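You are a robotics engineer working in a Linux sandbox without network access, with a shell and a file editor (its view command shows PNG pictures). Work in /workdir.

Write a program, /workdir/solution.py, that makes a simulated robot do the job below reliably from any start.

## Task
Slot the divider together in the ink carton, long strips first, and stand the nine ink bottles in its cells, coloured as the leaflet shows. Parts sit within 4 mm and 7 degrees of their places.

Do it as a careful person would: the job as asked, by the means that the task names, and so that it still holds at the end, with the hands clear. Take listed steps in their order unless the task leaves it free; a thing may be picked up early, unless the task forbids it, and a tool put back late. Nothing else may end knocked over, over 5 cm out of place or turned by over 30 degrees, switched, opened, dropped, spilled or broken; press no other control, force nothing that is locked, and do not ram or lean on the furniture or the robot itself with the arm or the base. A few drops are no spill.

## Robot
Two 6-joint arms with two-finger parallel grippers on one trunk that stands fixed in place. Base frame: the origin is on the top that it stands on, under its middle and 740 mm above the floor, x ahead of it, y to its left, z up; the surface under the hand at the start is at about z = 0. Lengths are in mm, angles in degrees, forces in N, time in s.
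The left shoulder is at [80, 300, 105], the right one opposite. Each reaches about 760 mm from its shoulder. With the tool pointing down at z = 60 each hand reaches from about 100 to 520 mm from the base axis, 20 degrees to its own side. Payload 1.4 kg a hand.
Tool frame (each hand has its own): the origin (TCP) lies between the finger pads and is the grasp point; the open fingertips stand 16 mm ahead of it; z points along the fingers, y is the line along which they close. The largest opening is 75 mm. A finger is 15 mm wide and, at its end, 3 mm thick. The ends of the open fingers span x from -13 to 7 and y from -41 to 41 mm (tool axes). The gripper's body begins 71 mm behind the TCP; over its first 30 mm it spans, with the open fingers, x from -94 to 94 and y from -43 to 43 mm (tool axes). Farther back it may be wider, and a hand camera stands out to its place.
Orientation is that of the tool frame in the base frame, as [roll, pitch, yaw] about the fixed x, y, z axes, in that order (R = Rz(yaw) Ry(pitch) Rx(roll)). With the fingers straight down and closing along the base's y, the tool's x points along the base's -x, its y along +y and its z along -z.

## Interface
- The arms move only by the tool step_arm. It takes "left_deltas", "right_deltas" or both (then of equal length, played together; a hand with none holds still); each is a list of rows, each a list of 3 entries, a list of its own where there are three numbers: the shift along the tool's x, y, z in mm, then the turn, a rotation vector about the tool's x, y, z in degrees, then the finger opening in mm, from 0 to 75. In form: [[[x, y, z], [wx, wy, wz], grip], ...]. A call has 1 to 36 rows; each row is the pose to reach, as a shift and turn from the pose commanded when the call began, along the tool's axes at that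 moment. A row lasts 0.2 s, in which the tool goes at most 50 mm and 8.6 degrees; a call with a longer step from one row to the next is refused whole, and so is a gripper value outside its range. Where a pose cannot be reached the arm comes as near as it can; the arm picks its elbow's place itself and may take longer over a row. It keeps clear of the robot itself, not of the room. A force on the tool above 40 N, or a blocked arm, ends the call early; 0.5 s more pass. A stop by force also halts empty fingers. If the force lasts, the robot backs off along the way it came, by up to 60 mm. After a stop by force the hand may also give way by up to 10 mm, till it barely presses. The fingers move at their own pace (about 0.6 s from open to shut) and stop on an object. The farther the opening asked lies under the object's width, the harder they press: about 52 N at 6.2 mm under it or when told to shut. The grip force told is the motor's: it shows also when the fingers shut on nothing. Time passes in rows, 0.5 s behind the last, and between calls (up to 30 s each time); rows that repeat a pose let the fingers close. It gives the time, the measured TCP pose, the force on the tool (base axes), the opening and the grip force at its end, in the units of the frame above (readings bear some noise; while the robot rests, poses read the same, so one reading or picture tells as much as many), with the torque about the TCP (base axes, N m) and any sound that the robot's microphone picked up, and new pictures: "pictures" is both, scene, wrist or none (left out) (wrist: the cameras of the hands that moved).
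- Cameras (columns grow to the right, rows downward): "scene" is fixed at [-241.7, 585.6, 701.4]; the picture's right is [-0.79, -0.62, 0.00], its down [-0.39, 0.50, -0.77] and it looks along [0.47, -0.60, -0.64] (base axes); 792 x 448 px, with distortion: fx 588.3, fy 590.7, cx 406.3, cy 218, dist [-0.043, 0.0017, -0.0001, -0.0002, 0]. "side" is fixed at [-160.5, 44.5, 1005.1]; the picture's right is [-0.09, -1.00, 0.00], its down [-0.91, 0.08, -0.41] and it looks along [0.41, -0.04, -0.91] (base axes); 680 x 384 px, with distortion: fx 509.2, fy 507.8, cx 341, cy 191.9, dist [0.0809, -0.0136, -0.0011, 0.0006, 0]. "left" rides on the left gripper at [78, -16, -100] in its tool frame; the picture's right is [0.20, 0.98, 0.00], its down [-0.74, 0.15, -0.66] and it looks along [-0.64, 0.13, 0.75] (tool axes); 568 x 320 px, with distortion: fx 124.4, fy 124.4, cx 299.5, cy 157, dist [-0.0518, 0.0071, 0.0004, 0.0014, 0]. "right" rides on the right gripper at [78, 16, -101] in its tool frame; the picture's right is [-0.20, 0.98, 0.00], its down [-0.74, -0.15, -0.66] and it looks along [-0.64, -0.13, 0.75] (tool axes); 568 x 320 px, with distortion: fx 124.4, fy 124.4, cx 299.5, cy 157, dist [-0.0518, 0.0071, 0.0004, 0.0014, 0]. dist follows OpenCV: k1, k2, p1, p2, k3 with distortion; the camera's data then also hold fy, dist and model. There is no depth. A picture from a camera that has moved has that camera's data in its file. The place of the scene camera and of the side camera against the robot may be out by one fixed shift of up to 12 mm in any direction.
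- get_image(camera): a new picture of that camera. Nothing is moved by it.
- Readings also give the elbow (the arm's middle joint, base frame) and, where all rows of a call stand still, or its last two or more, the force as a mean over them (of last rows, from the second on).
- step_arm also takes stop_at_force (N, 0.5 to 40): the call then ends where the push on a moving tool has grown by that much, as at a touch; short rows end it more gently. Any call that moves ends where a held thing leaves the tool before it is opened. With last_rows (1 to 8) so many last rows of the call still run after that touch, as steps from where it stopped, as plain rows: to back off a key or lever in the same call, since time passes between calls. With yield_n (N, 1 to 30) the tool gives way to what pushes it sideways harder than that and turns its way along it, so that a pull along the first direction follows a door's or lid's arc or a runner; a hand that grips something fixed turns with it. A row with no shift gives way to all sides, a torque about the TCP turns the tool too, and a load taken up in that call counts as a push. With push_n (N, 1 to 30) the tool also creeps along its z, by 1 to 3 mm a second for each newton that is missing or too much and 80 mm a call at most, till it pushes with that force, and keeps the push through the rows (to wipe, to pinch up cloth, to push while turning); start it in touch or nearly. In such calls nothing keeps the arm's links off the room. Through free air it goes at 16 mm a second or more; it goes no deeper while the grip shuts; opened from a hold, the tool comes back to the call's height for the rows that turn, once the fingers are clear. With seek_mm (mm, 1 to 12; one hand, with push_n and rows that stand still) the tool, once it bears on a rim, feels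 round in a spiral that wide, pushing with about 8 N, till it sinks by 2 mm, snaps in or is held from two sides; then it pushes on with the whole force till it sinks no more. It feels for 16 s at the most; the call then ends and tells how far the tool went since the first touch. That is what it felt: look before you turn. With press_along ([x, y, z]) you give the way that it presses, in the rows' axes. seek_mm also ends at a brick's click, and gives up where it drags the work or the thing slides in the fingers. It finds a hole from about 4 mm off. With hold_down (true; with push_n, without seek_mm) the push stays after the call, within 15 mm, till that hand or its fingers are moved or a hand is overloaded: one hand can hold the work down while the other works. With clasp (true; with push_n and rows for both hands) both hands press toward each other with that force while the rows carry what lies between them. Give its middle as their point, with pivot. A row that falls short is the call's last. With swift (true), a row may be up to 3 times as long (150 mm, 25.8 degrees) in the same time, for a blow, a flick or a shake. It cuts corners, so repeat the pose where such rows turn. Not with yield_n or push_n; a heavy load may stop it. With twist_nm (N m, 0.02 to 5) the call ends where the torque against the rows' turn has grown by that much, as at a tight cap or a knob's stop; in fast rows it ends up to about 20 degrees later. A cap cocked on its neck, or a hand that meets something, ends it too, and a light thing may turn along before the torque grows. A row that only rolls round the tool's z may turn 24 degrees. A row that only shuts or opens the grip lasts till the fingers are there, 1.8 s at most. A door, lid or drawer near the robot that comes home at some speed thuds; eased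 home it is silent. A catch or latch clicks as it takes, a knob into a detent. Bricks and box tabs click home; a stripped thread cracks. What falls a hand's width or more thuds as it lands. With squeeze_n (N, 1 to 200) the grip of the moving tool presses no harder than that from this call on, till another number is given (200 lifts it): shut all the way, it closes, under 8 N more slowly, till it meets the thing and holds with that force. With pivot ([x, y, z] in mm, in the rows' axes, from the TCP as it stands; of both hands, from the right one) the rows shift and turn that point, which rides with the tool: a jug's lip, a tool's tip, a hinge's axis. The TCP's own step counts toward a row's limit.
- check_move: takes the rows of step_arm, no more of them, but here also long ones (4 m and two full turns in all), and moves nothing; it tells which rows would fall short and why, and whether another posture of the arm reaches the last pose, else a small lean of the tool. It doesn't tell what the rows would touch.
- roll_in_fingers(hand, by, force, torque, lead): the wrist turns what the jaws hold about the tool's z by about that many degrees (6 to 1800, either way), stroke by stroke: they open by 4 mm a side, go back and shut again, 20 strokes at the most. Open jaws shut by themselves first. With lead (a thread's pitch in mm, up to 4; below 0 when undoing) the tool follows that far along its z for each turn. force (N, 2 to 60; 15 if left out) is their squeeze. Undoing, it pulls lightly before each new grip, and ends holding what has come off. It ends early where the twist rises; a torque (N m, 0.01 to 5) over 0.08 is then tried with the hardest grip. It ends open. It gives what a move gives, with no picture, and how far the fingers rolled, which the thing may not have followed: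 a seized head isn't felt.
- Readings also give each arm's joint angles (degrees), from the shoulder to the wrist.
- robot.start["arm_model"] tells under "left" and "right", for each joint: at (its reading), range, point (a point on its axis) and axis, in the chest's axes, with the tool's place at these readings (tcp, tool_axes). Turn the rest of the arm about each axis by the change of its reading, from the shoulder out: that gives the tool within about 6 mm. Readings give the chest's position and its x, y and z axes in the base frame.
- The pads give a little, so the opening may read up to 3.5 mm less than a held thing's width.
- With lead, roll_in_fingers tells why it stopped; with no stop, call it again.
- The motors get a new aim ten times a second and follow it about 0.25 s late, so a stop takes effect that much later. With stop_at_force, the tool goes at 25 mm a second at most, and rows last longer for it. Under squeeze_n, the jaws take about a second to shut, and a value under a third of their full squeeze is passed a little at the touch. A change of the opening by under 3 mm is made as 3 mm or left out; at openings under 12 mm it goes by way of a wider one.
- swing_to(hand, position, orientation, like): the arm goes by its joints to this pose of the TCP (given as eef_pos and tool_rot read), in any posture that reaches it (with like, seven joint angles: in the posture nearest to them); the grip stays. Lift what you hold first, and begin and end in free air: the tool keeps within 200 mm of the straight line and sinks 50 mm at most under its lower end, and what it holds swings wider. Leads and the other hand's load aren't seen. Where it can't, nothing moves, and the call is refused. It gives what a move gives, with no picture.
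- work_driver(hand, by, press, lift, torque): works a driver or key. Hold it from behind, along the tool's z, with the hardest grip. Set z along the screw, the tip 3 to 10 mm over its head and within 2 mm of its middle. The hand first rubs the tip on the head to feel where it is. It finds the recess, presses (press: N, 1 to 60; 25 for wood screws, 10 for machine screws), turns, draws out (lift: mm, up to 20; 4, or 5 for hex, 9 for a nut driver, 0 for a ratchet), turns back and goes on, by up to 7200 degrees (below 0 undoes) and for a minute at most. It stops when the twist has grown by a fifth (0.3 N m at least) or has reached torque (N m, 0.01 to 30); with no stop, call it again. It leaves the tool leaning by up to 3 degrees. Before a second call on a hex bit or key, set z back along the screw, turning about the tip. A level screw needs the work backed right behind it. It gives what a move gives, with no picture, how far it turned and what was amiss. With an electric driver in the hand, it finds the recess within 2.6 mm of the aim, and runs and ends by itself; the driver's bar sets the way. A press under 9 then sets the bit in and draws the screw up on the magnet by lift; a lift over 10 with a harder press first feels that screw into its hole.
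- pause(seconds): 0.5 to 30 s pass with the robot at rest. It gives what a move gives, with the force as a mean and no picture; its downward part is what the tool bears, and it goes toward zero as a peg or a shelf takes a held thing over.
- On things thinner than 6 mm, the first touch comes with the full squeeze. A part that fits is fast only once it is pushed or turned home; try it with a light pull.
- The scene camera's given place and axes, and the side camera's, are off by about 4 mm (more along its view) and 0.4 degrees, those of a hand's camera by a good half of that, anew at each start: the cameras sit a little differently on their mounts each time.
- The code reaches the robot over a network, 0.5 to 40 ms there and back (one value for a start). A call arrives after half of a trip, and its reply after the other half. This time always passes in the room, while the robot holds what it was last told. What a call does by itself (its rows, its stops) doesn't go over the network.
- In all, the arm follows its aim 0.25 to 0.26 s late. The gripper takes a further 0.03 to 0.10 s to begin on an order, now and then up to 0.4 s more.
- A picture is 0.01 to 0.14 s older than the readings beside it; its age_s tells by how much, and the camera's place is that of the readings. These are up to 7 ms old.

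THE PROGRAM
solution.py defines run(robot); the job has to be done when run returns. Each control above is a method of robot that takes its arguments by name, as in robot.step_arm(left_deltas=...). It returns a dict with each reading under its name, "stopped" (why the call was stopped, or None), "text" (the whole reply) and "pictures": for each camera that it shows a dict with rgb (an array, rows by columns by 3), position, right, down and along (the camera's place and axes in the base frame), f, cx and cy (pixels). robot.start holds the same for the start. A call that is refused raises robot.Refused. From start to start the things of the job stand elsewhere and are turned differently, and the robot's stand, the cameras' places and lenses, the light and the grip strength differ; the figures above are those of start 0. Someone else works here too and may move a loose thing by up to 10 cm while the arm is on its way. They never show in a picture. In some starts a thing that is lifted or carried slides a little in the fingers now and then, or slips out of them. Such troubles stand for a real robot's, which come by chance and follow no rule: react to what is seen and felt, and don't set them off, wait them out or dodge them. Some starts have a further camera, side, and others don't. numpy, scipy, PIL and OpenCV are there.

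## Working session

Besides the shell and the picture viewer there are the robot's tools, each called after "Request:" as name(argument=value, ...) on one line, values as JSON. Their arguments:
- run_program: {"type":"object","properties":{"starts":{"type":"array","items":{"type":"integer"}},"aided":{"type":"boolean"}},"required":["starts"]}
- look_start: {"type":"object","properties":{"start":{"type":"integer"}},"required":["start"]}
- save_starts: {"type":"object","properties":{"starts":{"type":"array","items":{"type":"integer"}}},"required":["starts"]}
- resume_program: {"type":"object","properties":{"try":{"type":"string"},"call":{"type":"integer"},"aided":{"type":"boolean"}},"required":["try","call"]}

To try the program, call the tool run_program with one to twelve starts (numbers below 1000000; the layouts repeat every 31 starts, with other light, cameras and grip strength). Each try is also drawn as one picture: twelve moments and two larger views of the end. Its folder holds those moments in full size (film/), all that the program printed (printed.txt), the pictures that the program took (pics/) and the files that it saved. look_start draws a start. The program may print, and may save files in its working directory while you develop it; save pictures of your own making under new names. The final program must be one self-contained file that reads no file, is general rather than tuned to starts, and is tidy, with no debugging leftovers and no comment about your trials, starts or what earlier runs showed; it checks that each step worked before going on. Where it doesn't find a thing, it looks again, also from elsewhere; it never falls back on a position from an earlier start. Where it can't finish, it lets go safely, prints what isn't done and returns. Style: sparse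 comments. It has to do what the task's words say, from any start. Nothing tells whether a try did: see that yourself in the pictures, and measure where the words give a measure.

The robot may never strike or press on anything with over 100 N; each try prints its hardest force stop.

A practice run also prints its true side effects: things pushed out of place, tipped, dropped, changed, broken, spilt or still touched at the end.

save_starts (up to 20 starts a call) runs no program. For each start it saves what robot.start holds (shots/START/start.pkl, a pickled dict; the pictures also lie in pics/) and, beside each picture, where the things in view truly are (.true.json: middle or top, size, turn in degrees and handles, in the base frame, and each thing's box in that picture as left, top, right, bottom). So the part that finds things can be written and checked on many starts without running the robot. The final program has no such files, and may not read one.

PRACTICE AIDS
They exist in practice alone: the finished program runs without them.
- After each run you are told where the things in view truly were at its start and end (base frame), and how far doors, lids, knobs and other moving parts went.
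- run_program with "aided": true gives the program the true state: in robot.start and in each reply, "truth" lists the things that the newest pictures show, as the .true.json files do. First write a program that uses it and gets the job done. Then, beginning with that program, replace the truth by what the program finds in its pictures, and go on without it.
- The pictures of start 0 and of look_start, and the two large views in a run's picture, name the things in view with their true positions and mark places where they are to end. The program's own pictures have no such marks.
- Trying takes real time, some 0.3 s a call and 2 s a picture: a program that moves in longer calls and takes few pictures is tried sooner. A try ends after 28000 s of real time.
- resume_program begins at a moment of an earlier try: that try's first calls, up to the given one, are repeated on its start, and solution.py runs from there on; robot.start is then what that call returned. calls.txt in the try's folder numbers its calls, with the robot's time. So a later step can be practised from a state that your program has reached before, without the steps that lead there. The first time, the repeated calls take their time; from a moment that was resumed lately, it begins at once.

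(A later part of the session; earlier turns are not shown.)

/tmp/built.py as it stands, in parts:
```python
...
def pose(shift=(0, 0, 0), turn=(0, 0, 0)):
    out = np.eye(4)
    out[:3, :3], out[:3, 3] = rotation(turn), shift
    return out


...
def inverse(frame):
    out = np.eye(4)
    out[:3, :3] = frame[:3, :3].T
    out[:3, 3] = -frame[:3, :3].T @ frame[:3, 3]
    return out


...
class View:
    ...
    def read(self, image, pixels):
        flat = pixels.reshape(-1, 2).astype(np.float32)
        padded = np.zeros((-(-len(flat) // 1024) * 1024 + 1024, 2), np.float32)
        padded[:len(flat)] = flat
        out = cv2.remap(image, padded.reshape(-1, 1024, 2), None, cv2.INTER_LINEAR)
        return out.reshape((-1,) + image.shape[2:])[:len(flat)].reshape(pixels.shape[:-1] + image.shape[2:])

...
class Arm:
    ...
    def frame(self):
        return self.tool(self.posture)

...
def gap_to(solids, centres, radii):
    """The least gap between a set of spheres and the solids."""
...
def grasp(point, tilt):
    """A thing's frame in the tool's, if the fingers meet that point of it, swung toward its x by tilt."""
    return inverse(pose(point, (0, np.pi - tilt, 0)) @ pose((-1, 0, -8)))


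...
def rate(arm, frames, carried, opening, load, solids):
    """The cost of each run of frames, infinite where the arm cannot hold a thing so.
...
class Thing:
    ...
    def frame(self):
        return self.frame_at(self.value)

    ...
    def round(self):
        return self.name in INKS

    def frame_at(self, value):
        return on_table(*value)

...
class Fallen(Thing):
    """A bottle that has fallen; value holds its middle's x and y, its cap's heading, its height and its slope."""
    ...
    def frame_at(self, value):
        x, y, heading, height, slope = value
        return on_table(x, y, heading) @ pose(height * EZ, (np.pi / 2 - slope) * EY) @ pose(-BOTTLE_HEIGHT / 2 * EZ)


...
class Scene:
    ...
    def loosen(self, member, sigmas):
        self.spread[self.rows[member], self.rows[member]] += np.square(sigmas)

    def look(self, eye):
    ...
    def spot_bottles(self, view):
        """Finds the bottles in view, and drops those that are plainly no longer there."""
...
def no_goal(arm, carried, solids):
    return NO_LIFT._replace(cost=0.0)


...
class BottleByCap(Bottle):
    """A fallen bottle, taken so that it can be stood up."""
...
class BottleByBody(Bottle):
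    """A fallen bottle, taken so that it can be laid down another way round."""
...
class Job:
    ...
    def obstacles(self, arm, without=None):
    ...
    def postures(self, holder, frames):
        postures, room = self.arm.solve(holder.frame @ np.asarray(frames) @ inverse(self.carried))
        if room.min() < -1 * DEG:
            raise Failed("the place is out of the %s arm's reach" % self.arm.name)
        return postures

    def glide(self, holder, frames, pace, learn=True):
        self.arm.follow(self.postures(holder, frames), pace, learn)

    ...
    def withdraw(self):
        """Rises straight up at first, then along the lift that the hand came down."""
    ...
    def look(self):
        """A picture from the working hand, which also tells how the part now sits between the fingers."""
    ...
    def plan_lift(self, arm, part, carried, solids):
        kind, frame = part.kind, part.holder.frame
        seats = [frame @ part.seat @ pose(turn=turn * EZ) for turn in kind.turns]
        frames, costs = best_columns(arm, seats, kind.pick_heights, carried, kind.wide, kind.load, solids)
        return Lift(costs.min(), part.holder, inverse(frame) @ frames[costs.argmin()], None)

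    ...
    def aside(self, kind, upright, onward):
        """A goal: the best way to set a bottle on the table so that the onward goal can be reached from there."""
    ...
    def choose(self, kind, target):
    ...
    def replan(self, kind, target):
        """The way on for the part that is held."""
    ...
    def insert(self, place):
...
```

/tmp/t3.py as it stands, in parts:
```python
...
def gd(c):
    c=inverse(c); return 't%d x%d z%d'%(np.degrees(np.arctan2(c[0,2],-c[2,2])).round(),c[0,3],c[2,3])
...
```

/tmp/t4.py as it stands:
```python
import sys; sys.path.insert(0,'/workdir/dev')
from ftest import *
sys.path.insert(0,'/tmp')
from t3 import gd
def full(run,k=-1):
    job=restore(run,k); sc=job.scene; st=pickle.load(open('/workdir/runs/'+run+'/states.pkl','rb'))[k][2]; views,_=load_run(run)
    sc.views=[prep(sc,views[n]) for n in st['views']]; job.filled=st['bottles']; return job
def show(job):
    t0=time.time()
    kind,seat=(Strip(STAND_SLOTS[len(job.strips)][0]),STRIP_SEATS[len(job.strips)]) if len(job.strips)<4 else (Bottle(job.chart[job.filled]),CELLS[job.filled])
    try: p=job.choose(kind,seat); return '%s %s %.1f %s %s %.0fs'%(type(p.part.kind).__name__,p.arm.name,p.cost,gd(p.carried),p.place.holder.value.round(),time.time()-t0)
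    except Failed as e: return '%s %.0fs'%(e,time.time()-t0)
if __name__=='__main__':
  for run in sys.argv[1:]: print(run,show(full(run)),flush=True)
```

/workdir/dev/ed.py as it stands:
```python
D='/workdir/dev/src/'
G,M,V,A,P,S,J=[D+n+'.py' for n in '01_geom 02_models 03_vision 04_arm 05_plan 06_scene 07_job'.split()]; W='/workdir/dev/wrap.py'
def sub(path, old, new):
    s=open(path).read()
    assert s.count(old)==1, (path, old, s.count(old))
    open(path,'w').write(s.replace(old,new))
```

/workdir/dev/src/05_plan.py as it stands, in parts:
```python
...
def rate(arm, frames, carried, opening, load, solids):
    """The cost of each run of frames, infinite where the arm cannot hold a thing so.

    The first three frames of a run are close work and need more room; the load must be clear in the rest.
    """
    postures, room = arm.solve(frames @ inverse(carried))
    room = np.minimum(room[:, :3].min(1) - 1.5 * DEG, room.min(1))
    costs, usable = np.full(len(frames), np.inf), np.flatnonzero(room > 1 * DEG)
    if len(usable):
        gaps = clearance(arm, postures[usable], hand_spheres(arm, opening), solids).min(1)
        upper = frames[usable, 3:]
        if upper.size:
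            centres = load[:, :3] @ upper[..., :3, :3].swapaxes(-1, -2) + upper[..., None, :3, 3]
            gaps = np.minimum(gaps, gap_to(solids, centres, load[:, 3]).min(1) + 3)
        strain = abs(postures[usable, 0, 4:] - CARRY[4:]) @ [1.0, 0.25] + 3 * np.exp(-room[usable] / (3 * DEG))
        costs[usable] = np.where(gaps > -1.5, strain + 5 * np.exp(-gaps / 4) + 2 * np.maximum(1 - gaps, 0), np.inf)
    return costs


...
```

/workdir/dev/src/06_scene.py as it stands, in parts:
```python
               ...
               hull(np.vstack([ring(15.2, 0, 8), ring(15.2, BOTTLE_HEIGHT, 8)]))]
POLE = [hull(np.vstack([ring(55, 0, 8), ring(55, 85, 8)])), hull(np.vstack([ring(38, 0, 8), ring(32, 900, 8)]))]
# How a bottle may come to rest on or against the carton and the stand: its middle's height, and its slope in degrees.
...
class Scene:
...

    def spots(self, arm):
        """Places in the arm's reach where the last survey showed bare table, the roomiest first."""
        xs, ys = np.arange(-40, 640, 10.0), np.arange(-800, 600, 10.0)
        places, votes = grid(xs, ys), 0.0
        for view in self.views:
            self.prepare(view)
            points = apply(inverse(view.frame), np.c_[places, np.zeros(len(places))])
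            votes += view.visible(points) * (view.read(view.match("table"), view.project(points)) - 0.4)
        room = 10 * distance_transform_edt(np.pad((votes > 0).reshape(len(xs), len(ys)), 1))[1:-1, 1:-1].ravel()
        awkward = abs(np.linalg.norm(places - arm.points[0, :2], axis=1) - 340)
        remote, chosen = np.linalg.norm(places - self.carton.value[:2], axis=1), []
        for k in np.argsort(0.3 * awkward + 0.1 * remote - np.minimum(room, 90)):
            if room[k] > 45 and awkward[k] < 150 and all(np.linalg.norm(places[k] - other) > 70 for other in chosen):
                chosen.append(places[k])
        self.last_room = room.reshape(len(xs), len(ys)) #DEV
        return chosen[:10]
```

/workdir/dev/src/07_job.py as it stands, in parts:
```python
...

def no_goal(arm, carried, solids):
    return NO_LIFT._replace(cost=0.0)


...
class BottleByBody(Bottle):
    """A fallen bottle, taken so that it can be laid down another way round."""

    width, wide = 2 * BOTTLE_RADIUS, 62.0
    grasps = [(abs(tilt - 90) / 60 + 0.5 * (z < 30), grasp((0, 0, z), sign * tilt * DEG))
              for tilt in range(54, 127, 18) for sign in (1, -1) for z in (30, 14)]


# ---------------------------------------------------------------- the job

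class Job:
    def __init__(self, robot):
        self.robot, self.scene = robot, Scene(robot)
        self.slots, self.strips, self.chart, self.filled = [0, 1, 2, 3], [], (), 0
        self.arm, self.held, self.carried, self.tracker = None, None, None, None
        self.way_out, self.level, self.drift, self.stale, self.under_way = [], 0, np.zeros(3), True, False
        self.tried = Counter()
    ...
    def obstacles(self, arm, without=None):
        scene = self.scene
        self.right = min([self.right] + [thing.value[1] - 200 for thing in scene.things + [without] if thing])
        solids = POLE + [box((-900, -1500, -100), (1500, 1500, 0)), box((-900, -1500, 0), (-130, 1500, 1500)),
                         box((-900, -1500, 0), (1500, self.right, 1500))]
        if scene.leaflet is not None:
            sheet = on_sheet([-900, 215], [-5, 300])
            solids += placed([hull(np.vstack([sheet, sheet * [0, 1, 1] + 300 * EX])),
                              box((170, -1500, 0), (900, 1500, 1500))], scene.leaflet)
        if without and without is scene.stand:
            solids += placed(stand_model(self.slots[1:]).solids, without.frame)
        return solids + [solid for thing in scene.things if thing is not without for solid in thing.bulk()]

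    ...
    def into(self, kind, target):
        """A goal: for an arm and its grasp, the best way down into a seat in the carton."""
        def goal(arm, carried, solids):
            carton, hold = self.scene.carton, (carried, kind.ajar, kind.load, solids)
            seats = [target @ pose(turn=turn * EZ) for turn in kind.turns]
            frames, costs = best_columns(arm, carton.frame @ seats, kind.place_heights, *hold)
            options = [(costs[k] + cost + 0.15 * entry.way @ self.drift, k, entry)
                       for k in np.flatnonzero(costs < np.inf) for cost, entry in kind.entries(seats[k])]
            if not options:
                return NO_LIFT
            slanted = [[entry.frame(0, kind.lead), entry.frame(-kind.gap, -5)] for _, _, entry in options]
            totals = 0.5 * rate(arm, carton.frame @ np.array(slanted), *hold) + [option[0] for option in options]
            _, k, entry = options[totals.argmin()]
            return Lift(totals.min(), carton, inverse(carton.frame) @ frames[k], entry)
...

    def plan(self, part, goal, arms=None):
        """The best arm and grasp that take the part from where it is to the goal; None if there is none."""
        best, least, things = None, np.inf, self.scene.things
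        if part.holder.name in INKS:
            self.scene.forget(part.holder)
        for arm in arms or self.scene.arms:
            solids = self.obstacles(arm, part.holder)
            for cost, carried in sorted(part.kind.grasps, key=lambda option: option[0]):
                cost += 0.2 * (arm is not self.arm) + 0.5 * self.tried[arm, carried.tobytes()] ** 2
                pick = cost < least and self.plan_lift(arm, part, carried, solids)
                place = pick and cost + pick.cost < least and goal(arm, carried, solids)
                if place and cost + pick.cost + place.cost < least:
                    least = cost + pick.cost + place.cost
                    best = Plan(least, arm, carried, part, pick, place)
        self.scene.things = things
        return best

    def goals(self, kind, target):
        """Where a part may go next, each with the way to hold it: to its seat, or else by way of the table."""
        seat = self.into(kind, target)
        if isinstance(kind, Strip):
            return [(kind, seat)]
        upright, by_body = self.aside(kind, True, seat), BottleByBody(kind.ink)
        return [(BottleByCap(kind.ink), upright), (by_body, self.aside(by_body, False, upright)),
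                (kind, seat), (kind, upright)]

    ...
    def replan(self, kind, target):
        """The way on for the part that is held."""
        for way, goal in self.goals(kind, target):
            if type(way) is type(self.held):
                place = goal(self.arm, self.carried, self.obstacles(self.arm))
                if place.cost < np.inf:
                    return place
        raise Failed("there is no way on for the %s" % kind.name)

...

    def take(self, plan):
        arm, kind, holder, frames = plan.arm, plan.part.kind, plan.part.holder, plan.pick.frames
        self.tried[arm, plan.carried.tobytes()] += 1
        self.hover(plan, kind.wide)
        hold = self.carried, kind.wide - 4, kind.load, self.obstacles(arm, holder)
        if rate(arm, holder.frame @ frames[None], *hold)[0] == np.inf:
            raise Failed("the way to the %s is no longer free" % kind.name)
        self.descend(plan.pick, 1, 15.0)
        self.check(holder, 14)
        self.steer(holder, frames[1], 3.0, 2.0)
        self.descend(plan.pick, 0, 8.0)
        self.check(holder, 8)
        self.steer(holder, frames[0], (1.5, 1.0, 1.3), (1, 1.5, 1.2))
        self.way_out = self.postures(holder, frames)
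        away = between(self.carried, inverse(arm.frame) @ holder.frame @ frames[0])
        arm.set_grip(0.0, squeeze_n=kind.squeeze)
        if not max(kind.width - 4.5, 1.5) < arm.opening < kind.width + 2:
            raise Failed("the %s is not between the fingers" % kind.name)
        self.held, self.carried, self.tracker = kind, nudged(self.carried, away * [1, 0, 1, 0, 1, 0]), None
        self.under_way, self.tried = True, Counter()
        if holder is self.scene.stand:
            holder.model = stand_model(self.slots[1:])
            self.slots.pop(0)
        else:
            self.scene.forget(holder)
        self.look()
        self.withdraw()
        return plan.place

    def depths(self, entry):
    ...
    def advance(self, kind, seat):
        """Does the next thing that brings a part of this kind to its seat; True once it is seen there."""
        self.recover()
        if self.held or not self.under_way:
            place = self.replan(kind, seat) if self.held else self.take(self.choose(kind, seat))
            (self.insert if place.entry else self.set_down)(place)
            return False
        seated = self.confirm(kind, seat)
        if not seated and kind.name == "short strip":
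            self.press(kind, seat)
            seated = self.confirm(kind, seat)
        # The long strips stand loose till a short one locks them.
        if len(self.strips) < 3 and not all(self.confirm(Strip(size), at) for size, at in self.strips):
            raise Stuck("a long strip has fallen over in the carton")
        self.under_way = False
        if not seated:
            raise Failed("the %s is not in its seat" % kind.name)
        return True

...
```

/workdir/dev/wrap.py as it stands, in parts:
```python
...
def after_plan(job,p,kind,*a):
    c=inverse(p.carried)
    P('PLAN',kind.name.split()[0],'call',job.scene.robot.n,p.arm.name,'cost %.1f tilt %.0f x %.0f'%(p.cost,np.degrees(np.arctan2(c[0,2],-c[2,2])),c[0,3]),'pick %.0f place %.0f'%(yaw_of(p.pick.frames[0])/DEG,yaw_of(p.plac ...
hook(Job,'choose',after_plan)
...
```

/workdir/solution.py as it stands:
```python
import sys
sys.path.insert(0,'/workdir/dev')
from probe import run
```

```bash
cd /workdir/dev; cat > /tmp/e9.py <<'E'
from ed import *
sub(J,"def no_goal(arm, carried, solids):","def no_goal(arm, carried, solids, source):")
s=open(J).read(); s=s.replace("        def goal(arm, carried, solids):","        def goal(arm, carried, solids, source):"); open(J,'w').write(s)
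sub(J,"and goal(arm, carried, solids)\n","and goal(arm, carried, solids, part.holder)\n")
sub(J,"place = goal(self.arm, self.carried, self.obstacles(self.arm))","place = goal(self.arm, self.carried, self.obstacles(self.arm), None)")
sub(J,'''              for tilt in range(54, 127, 18) for sign in (1, -1) for z in (30, 14)]
''','''              for tilt in range(54, 127, 18) for sign in (1, -1) for z in (30, 14)]


class BottleToDrag(Bottle):
    """A fallen bottle that lies too close to something to be taken; the fingertips go astride its top."""

    wide, turns = 24.0, [0.0]
    grasps = [(abs(tilt - 90) / 60 + abs(roll) / 40,
               grasp((-28 * sign, 0, 25), sign * tilt * DEG) @ pose(turn=(roll + 90 - 90 * sign) * DEG * EZ))
              for tilt in range(50, 131, 20) for sign in (1, -1) for roll in (-30, -15, 0, 15, 30)]
''')
sub(J,'''        solids = POLE + [box((-900, -1500, -100), (1500, 1500, 0)), box((-900, -1500, 0), (-130, 1500, 1500)),
                         box((-900, -1500, 0), (1500, self.right, 1500))]
''','''        solids = [TABLE, *POLE] + [box((-900, -1500, 0), (x, y, 1500)) for x, y in [(-130, 1500), (1500, self.right)]]
''')
sub(S,"POLE = [","TABLE = box((-900, -1500, -100), (1500, 1500, 0))\nPOLE = [")
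sub(J,'''    def plan(self, part, goal, arms=None):''','''    def into_open(self, kind):
        """A goal: the best straight way along which to drag a fallen bottle to where there is room round it."""
        places, room = self.scene.bare()
        spine = np.outer([12, 30, 48, 66], EZ)

        def goal(arm, carried, solids, source):
            shifts = places - source.value[:2]
            lengths = np.linalg.norm(shifts, axis=1)
            near = (room > 25) & (lengths > 35) & (lengths < 170) & (places % 20 == 0).all(1)
            if not near.any():
                return NO_LIFT
            ways = np.tile(source.frame, (near.sum(), 6, 1, 1))
            ways[..., :2, 3] += shifts[near, None] * np.linspace(0, 1, 6)[:, None]
            centres = spine @ source.frame[:3, :3].T + ways[..., None, :3, 3]
            gaps = gap_to([solid for solid in solids if solid is not TABLE], centres, [20, 20, 19, 14])
            awkward = abs(np.linalg.norm(places[near] - arm.points[0, :2], axis=1) - 340)
            costs = (rate(arm, ways, carried, kind.wide, None, solids) + lengths[near] / 100 + awkward / 60
                     + 8 * np.exp(-gaps[:, -1] / 25) + 4 * np.exp(-room[near] / 30))
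            costs[gaps.min(1) < np.minimum(gaps[:, 0], 3) - 1] = np.inf
            rest = Fallen(kind.ink, places[near][costs.argmin()], *source.value[2:])
            lift = self.plan_lift(arm, Part(kind, rest, np.eye(4)), carried, solids)
            return lift._replace(cost=lift.cost + costs.min())
        return goal

    def plan(self, part, goal, arms=None):''')
sub(P,'''        upper = frames[usable, 3:]
        if upper.size:
''','''        upper = frames[usable, 3:]
        if upper.size and load is not None:
''')
sub(J,'''        return [(BottleByCap(kind.ink), upright), (by_body, self.aside(by_body, False, upright)),
                (kind, seat), (kind, upright)]''','''        return [(BottleByCap(kind.ink), upright), (by_body, self.aside(by_body, False, upright)),
                (to_drag, self.into_open(to_drag)), (kind, seat), (kind, upright)]''')
sub(J,"upright, by_body = self.aside(kind, True, seat), BottleByBody(kind.ink)","upright, by_body, to_drag = self.aside(kind, True, seat), BottleByBody(kind.ink), BottleToDrag(kind.ink)")
sub(J,'''        places, room = self.scene.bare()
        spine = np.outer([12, 30, 48, 66], EZ)

        def goal(arm, carried, solids, source):
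''','''        bare, spine = functools.cache(self.scene.bare), np.outer([12, 30, 48, 66], EZ)

        def goal(arm, carried, solids, source):
            places, room = bare()
''')
sub(S,'''    def spots(self, arm):
        """Places in the arm's reach where the last survey showed bare table, the roomiest first."""
''','''    def bare(self):
        """Places on the table, and how far round each the last survey showed it bare."""
''')
sub(S,'''        room = 10 * distance_transform_edt(np.pad((votes > 0).reshape(len(xs), len(ys)), 1))[1:-1, 1:-1].ravel()
''','''        room = distance_transform_edt(np.pad((votes > 0).reshape(len(xs), len(ys)), 1))[1:-1, 1:-1]
        return places, 10 * room.ravel()

    def spots(self, arm):
        """Bare places in the arm's reach, the roomiest first."""
        places, room = self.bare()
''')
sub(S,"        self.last_room = room.reshape(len(xs), len(ys)) #DEV\n","")
sub(J,'''    def take(self, plan):
        arm, kind, holder, frames = plan.arm, plan.part.kind, plan.part.holder, plan.pick.frames
''','''    def reach(self, plan):
        """Brings the open fingers to the part."""
        arm, kind, holder, frames = plan.arm, plan.part.kind, plan.part.holder, plan.pick.frames
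''')
sub(J,'''        self.way_out = self.postures(holder, frames)
        away =''','''        self.way_out = self.postures(holder, frames)

    def drag(self, plan):
        bottle, rest = plan.part.holder, plan.place.holder
        self.reach(plan)
        way = [pose(-9 * EZ) @ bottle.frame_at(value) for value in np.linspace(bottle.value, rest.value, 6)]
        self.glide(bottle, inverse(bottle.frame) @ way, 4.0, False)
        bottle.value, self.way_out = rest.value, self.postures(rest, plan.place.frames)
        self.scene.loosen(bottle, bottle.doubt / 4)
        self.withdraw()
        self.scene.spot_bottles(self.look())

    def take(self, plan):
        arm, kind, holder, frames = plan.arm, plan.part.kind, plan.part.holder, plan.pick.frames
        self.reach(plan)
        away =''')
sub(J,'''        if self.held or not self.under_way:
            place = self.replan(kind, seat) if self.held else self.take(self.choose(kind, seat))
            (self.insert if place.entry else self.set_down)(place)
            return False
''','''        if self.held or not self.under_way:
            plan = None if self.held else self.choose(kind, seat)
            if plan and isinstance(plan.part.kind, BottleToDrag):
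                self.drag(plan)
            else:
                place = self.take(plan) if plan else self.replan(kind, seat)
                (self.insert if place.entry else self.set_down)(place)
            return False
''')
sub(W,"P('PLAN',kind.name.split()[0],","P('PLAN',kind.name.split()[0],type(p.part.kind).__name__[6:],")
E
PYTHONPATH=. python /tmp/e9.py; cat > /tmp/t7.py <<'E'
import sys; sys.path.insert(0,'/tmp')
from t4 import *
for a in sys.argv[1:]:
    run,k=a.split(':'); job=full(run,int(k)); sc=job.scene
    for h in [b for b in sc.bottles if not b.round]:
        t0=time.time(); kind=BottleToDrag(h.name); p=job.plan(Part(kind,h,np.eye(4)),job.into_open(kind))
        print(run,h.value.round(1),p and (p.arm.name,round(p.cost,1),gd(p.carried),round(p.pick.cost,1),p.place.holder.value.round(1),(h.frame@inverse(p.carried))[:3,2:].T.round(2)),'%.0fs'%(time.time()-t0),flush=True)
        if p:
            old=h.value; h.value=p.place.holder.value; things=sc.things; sc.things=[t for t in things if t is h or t.round or t.name not in INKS]; print('   then',show(job)); h.value=old; sc.things=things
E
PYTHONPATH=.:$PYTHONPATH python /tmp/t7.py 026_start220:-1 026_start227:-1
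```

```text
026_start220 [ 282.2 -331.6   -0.2   19.5   -0. ] ('right', np.float64(4.2), 't90 x-36 z26', np.float64(0.8), array([ 380. , -420. ,   -0.2,   19.5,   -0. ]), array([[  -0.02,    0.01,   -1.  ],
       [ 269.88, -328.43,   55.8 ]])) 3s
   then BottleByBody right 1.7 t90 x-8 z31 [ 330. -500.    4.   20.    0.] 41s
026_start227 [ 424.  -198.8    1.6   19.    -0. ] ('right', np.float64(10.4), 't90 x-36 z26', np.float64(2.1), array([ 480. , -280. ,    1.6,   19. ,   -0. ]), array([[   0.  ,   -0.01,   -1.  ],
       [ 424.34, -212.06,   55.13]])) 2s
   then BottleByCap right 3.7 t63 x-6 z74 [ 340. -510.    0.] 16s
026_start227 [ 155.5 -419.2    0.5   18.3    0. ] ('right', np.float64(14.4), 't110 x-35 z23', np.float64(5.0), array([ 160. , -580. ,    0.5,   18.3,    0. ]), array([[   0.29,    0.18,   -0.94],
       [ 141.49, -427.71,   54.14]])) 2s
   then BottleByCap right 5.8 t-55 x7 z73 [ 200. -610.    0.] 10s
```

```bash
cd /workdir/dev; wc -l src/*; cat mk.sh; cat /tmp/t5.py; ls /workdir; ls /workdir/runs 2>/dev/null | tail -20
```

```text
  132 src/01_geom.py
  130 src/02_models.py
  362 src/03_vision.py
  190 src/04_arm.py
  122 src/05_plan.py
  353 src/06_scene.py
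  680 src/07_job.py
 1969 total
#!/bin/bash
# mk.sh 'args'  -> dev wrapper as solution.py
printf "import sys\nsys.path.insert(0,'/workdir/dev')\nimport wrap\ndef run(robot):\n    wrap.main(robot,%s)\n" "$1" > /workdir/solution.py
from ptest import *
def slope(p):
    t=p.pick.frames@inverse(p.carried); x=(inverse(t[-1]@p.arm.mount)@t[0])[:3,3]; return np.degrees(np.arctan2(x[1],x[2]))
Scene.spots=lambda s,a:[]
for seed in map(int,sys.argv[1:]):
  for s in range(31):
    rng=np.random.default_rng(seed*100+s); job=setup(s); sc=job.scene
    for a in sc.arms: a.value=rng.normal(size=6)*np.radians([1.5,2,2,2.5,2,2])
    sc.leaflet=pose(np.r_[rng.normal(size=2)*8,0])@sc.leaflet
    row=[]
    for (size,_),seat in zip(STAND_SLOTS,STRIP_SEATS):
        try: p=job.choose(Strip(size),seat); row.append((desc(p),slope(p))); job.arm=p.arm
        except Failed: row.append(('NONE/99',0))
        job.slots.pop(0); sc.stand.model=stand_model(job.slots); job.strips.append((size,seat)); sc.carton.model=carton_model(job.strips)
    for ink,cell in zip(job.chart,CELLS):
        if not job.parts(Bottle(ink)): continue
        try: p=job.choose(Bottle(ink),cell); row.append((desc(p),slope(p))); job.arm=p.arm; sc.things.remove(p.part.holder)
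        except Failed: row.append(('NONE/99',0))
        sc.carton.contents+=placed(BOTTLE_BULK,cell)
    bad=['%d:%s(%.0f)'%(i,*r) for i,r in enumerate(row) if float(r[0].split('/')[1])>6 or abs(r[1])>37]
    print(seed,s,*bad,flush=True)
dev
pics
runs
shots
solution.py
start0
025_start215
025_start216
025_start217
025_start218
025_start219
025_start220
025_start221
025_start222
025_start223
026_start214
026_start219
026_start220
026_start222
026_start224
026_start225
026_start226
026_start227
027_start227
028_start0
028_start7
```

```bash
cd /workdir/dev; cat src/01_geom.py src/02_models.py
```

```text
"""Builds the divider in the ink carton and stands the nine bottles in it as the leaflet shows.

The fixed cameras give rough places. Every grasp and every insertion is then steered by fitting
models of the parts to the hand camera's picture. Units are mm and radians.
"""
import contextlib
import functools
import itertools
from collections import Counter, namedtuple

import cv2
import numpy as np
from scipy.ndimage import distance_transform_edt, gaussian_filter1d, maximum_filter
from scipy.spatial import ConvexHull
from scipy.spatial.transform import Rotation

DEG = np.pi / 180
EX, EY, EZ = np.eye(3)

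CARTON = np.array([163.0, 145.0, 50.0])
CARD = 4.0
CELL_PITCH = np.array([53.0, 47.0])
STRIP_LENGTH = {"long": 153.0, "short": 135.0}
STRIP_HEIGHT, FLUTE_PITCH = 42.0, 7.7
STAND = np.array([100.0, 170.0, 22.0])
STAND_SLOTS = [("long", -66.0), ("long", -22.0), ("short", 22.0), ("short", 66.0)]
SLOT_FLOOR = 12.0
BOTTLE_RADIUS, BOTTLE_HEIGHT, CAP_RADIUS = 20.0, 79.0, 14.0
LABEL = (17.5, 40.5)
SHEET = np.array([420.0, 297.0])
SHEET_LEAN = 27 * DEG
INKS = ("red", "green", "blue", "yellow")


class Failed(Exception):
    """A step did not work; it may be tried again."""


class Stuck(Exception):
    """The job cannot be finished."""


# ---------------------------------------------------------------- geometry

def rotation(vector):
    return cv2.Rodrigues(np.asarray(vector, float))[0]


def rotvec(matrix):
    return Rotation.from_matrix(matrix).as_rotvec()


def pose(shift=(0, 0, 0), turn=(0, 0, 0)):
    out = np.eye(4)
    out[:3, :3], out[:3, 3] = rotation(turn), shift
    return out


def on_table(x, y, yaw=0.0):
    return pose((x, y, 0), (0, 0, yaw))


def nudged(frame, twist):
    return frame @ pose(twist[:3], twist[3:])


def between(frame, other):
    """The shift and turn, in the first frame's axes, that lead to the other frame."""
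    step = inverse(frame) @ other
    return np.r_[step[:3, 3], rotvec(step[:3, :3])]


def inverse(frame):
    out = np.eye(4)
    out[:3, :3] = frame[:3, :3].T
    out[:3, 3] = -frame[:3, :3].T @ frame[:3, 3]
    return out


def limits(shift, turn):
    return np.r_[np.broadcast_to(shift, 3), np.broadcast_to(turn, 3) * DEG]


def apply(frame, points):
    return np.asarray(points) @ frame[:3, :3].T + frame[:3, 3]


def unit(vectors):
    return vectors / np.maximum(np.linalg.norm(vectors, axis=-1, keepdims=True), 1e-9)


def wrapped(angle, period=2 * np.pi):
    return (angle + period / 2) % period - period / 2


def grid(*axes):
    return np.stack(np.meshgrid(*axes, indexing="ij"), -1).reshape(-1, len(axes))


# A convex solid is a set of planes (n, d) with n.p + d <= 0 inside.
Solid = namedtuple("Solid", "planes hue")


def hull(points, hue="pale"):
    planes = ConvexHull(np.asarray(points, float)).equations
    return Solid(planes[np.unique(planes.round(5), axis=0, return_index=True)[1]], hue)


def box(low, high, hue="card"):
    normals = np.vstack([np.eye(3), -np.eye(3)])
    return Solid(np.c_[normals, np.r_[-np.asarray(high, float), low]], hue)


def placed(solids, frame, grow=0.0):
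    back = inverse(frame)
    return [Solid(s.planes @ back - [0, 0, 0, grow], s.hue) for s in solids]


def cast(eye, rays, solids):
    """First hit of each ray: its length in rays, the solid (-1 for none) and that solid's face."""
    shape, rays = rays.shape[:-1], rays.reshape(-1, 3)
    length, which, face = np.full(len(rays), np.inf), np.full(len(rays), -1), np.full(len(rays), -1)
    for i, solid in enumerate(solids):
        slope = rays @ solid.planes[:, :3].T
        slope[slope == 0] = 1e-12
        cross = -(solid.planes[:, :3] @ eye + solid.planes[:, 3]) / slope
        entries = np.where(slope < 0, cross, -np.inf)
        enter = entries.max(1)
        hit = (enter < np.where(slope > 0, cross, np.inf).min(1)) & (enter > 0) & (enter < length)
        length[hit], which[hit], face[hit] = enter[hit], i, entries.argmax(1)[hit]
    return length.reshape(shape), which.reshape(shape), face.reshape(shape)


# ---------------------------------------------------------------- models of the things

OUTLINE, BRINK, FLUTES, STRIPE = range(4)
FINGER_LINES = [((7.7, 1.2, 13), (7.7, 5.8, -12)), ((7.7, 7.6, -18), (7.7, 18.9, -45)), ((-60, 3.3, -40), (-8, 0, 13))]
Edges = namedtuple("Edges", "points tangents spans kinds owners")


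class Model:
    """Solids, and the lines on them that show in a picture."""

    def __init__(self):
        self.solids, self.lines = [], []

    def add_box(self, low, high, hue="card", axes=(), frame=np.eye(4), trim=3.0):
        low, high = np.array(low, float), np.array(high, float)
        self.solids += placed([box(low, high, hue)], frame)
        for axis in axes:
            for corner in itertools.product(*[(low[k],) if k == axis else (low[k], high[k]) for k in range(3)]):
                end = np.array(corner)
                end[axis] = high[axis]
                self.add_line(apply(frame, corner), apply(frame, end), OUTLINE, trim)

    def add_line(self, start, end, kind, trim):
        length = np.linalg.norm(end - start)
        trim = min(trim, length / 2)
        count = int((length - 2 * trim) / 4.5) + 1
        for along in np.linspace(trim, length - trim, count):
            tangent = (end - start) / length
            self.lines.append((start + along * tangent, tangent, trim, kind, len(self.solids) - 1))

    def add_strip(self, size, frame):
        half = np.array([STRIP_LENGTH[size], CARD, STRIP_HEIGHT]) / 2
        if size == "long":
            self.add_box(-half, half, "card", (0, 2), frame, trim=6.0)
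        else:
            self.add_box(-half, half - 0.2 * EZ, "pale", (0, 2), frame, trim=6.0)
            self.add_box(half * [-1, -1, 1] - 0.2 * EZ, half, "card", (), frame)
        self.add_line(apply(frame, half * [-1, 0, 1]), apply(frame, half * [1, 0, 1]), FLUTES, 10.0)

    def edges(self, eye):
        return Edges(*map(np.array, zip(*self.lines)))


def carton_model(strips=()):
    """The carton with the given (size, frame) strips in it; x is its long way."""
    model = Model()
    x, y, z = CARTON * [0.5, 0.5, 1]
    for turn, (reach, width) in enumerate([(x, y), (y, x)] * 2):
        side = pose(turn=turn * 90 * DEG * EZ)
        model.add_box((reach - CARD, -width, 0), (reach, width, z), axes=(1,), frame=side, trim=5.0)
        model.add_line(*apply(side, [(reach - CARD - 0.3, s * (width - CARD), z) for s in (-1, 1)]), BRINK, 5.0)
    model.add_box((1 - x, 1 - y, 0), (x - 1, y - 1, CARD))
    for line in CELL_PITCH[1] * np.array([-0.5, 0.5]):
        model.add_line(np.array([8 - x, line, CARD + 0.9]), np.array([x - 8, line, CARD + 0.9]), STRIPE, 5.0)
    model.solids += [solid for size, frame in strips for solid in placed(strip_model(size).solids, frame)]
    return model


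def slot_frame(slot):
    return pose((0, STAND_SLOTS[slot][1], SLOT_FLOOR + STRIP_HEIGHT / 2))


def stand_model(slots):
    model = Model()
    model.add_box(STAND * [-0.5, -0.5, 0], STAND * [0.5, 0.5, 1], axes=(0, 1))
    for slot in slots:
        model.add_strip(STAND_SLOTS[slot][0], slot_frame(slot))
    return model


def strip_model(size):
    model = Model()
    model.add_strip(size, np.eye(4))
    return model


def ring(radius, z, count=16):
    angles = np.arange(count) * 2 * np.pi / count
    return np.c_[radius * np.cos(angles), radius * np.sin(angles), np.full(count, z)]


class BottleModel:
    """An ink bottle; its origin is the middle of its foot."""

    SHOULDER = [(20.0, 44.0), (19.3, 49.5), (17.3, 55.0), (14.0, 60.0)]
    # Rims as (radius, height, solid, half the arc in degrees), sides as (radius, height, slope, solid).
    RIMS = [(19.7, 0.5, 0, 75), (19.85, LABEL[0], 1, 66), (19.85, LABEL[1], 1, 75), (13.2, BOTTLE_HEIGHT, 3, 180)]
    SIDES = ([(20.0, z, 0.0, 0) for z in (3, 7, 11, 15)] + [(13.5, z, 0.0, 3) for z in (65, 69, 73, 77)]
             + [(19.9, 42.5, 0.0, 2), (19.7, 46.5, 0.12, 2), (19.2, 49.5, 0.24, 2), (18.4, 52, 0.36, 2)])

    def __init__(self, ink):
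        r = BOTTLE_RADIUS
        self.solids = [hull(np.vstack([ring(*step) for step in steps]), hue) for steps, hue in [
            ([(r, 0), (r, LABEL[0])], ink),
            ([(r, LABEL[0]), (r, LABEL[1])], "pale"),
            ([(r, LABEL[1])] + self.SHOULDER, ink),
            ([(CAP_RADIUS, 60), (CAP_RADIUS, BOTTLE_HEIGHT)], ink)]]

    def edges(self, eye):
        lines = []
        facing = np.arctan2(eye[1], eye[0])
        for radius, z, owner, reach in self.RIMS:
            for a in facing + np.linspace(-reach, reach, 15) * DEG + np.pi * (eye[2] < z < 1):
                out = np.array([np.cos(a), np.sin(a), 0])
                lines.append((radius * out + z * EZ, np.cross(EZ, out), 1.5, OUTLINE, owner))
        for radius, z, slope, owner in self.SIDES:
            cosine = (radius - slope * (eye[2] - z)) / max(np.hypot(eye[0], eye[1]), 1.0)
            if abs(cosine) < 0.9:
                for a in facing + np.array([-1, 1]) * np.arccos(cosine):
                    out = np.array([np.cos(a), np.sin(a), 0])
                    lines.append((radius * out + z * EZ, unit(EZ - slope * out), 1.5, OUTLINE, owner))
        return Edges(*map(np.array, zip(*lines)))


def hand_solids(opening):
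    """Fingers and gripper body in the tool frame."""
    finger = np.array([(x, y, z) for x, z, thick in [(7, 16, 3), (-5, 16, 3), (7, -55, 24), (7, -70, 24),
                                                      (-90, -55, 24), (-90, -70, 24)] for y in (0, thick)], float)
    fingers = [hull((finger + [0, opening / 2, 0]) * [1, side, 1]) for side in (-1, 1)]
    return fingers + [box((-95, -43, -90), (8, 43, -64), "pale")]


def finger_model(opening):
    """The fingers' outlines as the hand's own camera sees them, in the tool frame."""
    model = Model()
    for side in (-1, 1):
        for line in FINGER_LINES:
            model.add_line(*((np.array(line) + [0, opening / 2, 0]) * [1, side, 1])[::-side], BRINK, 2.0)
    return model
```

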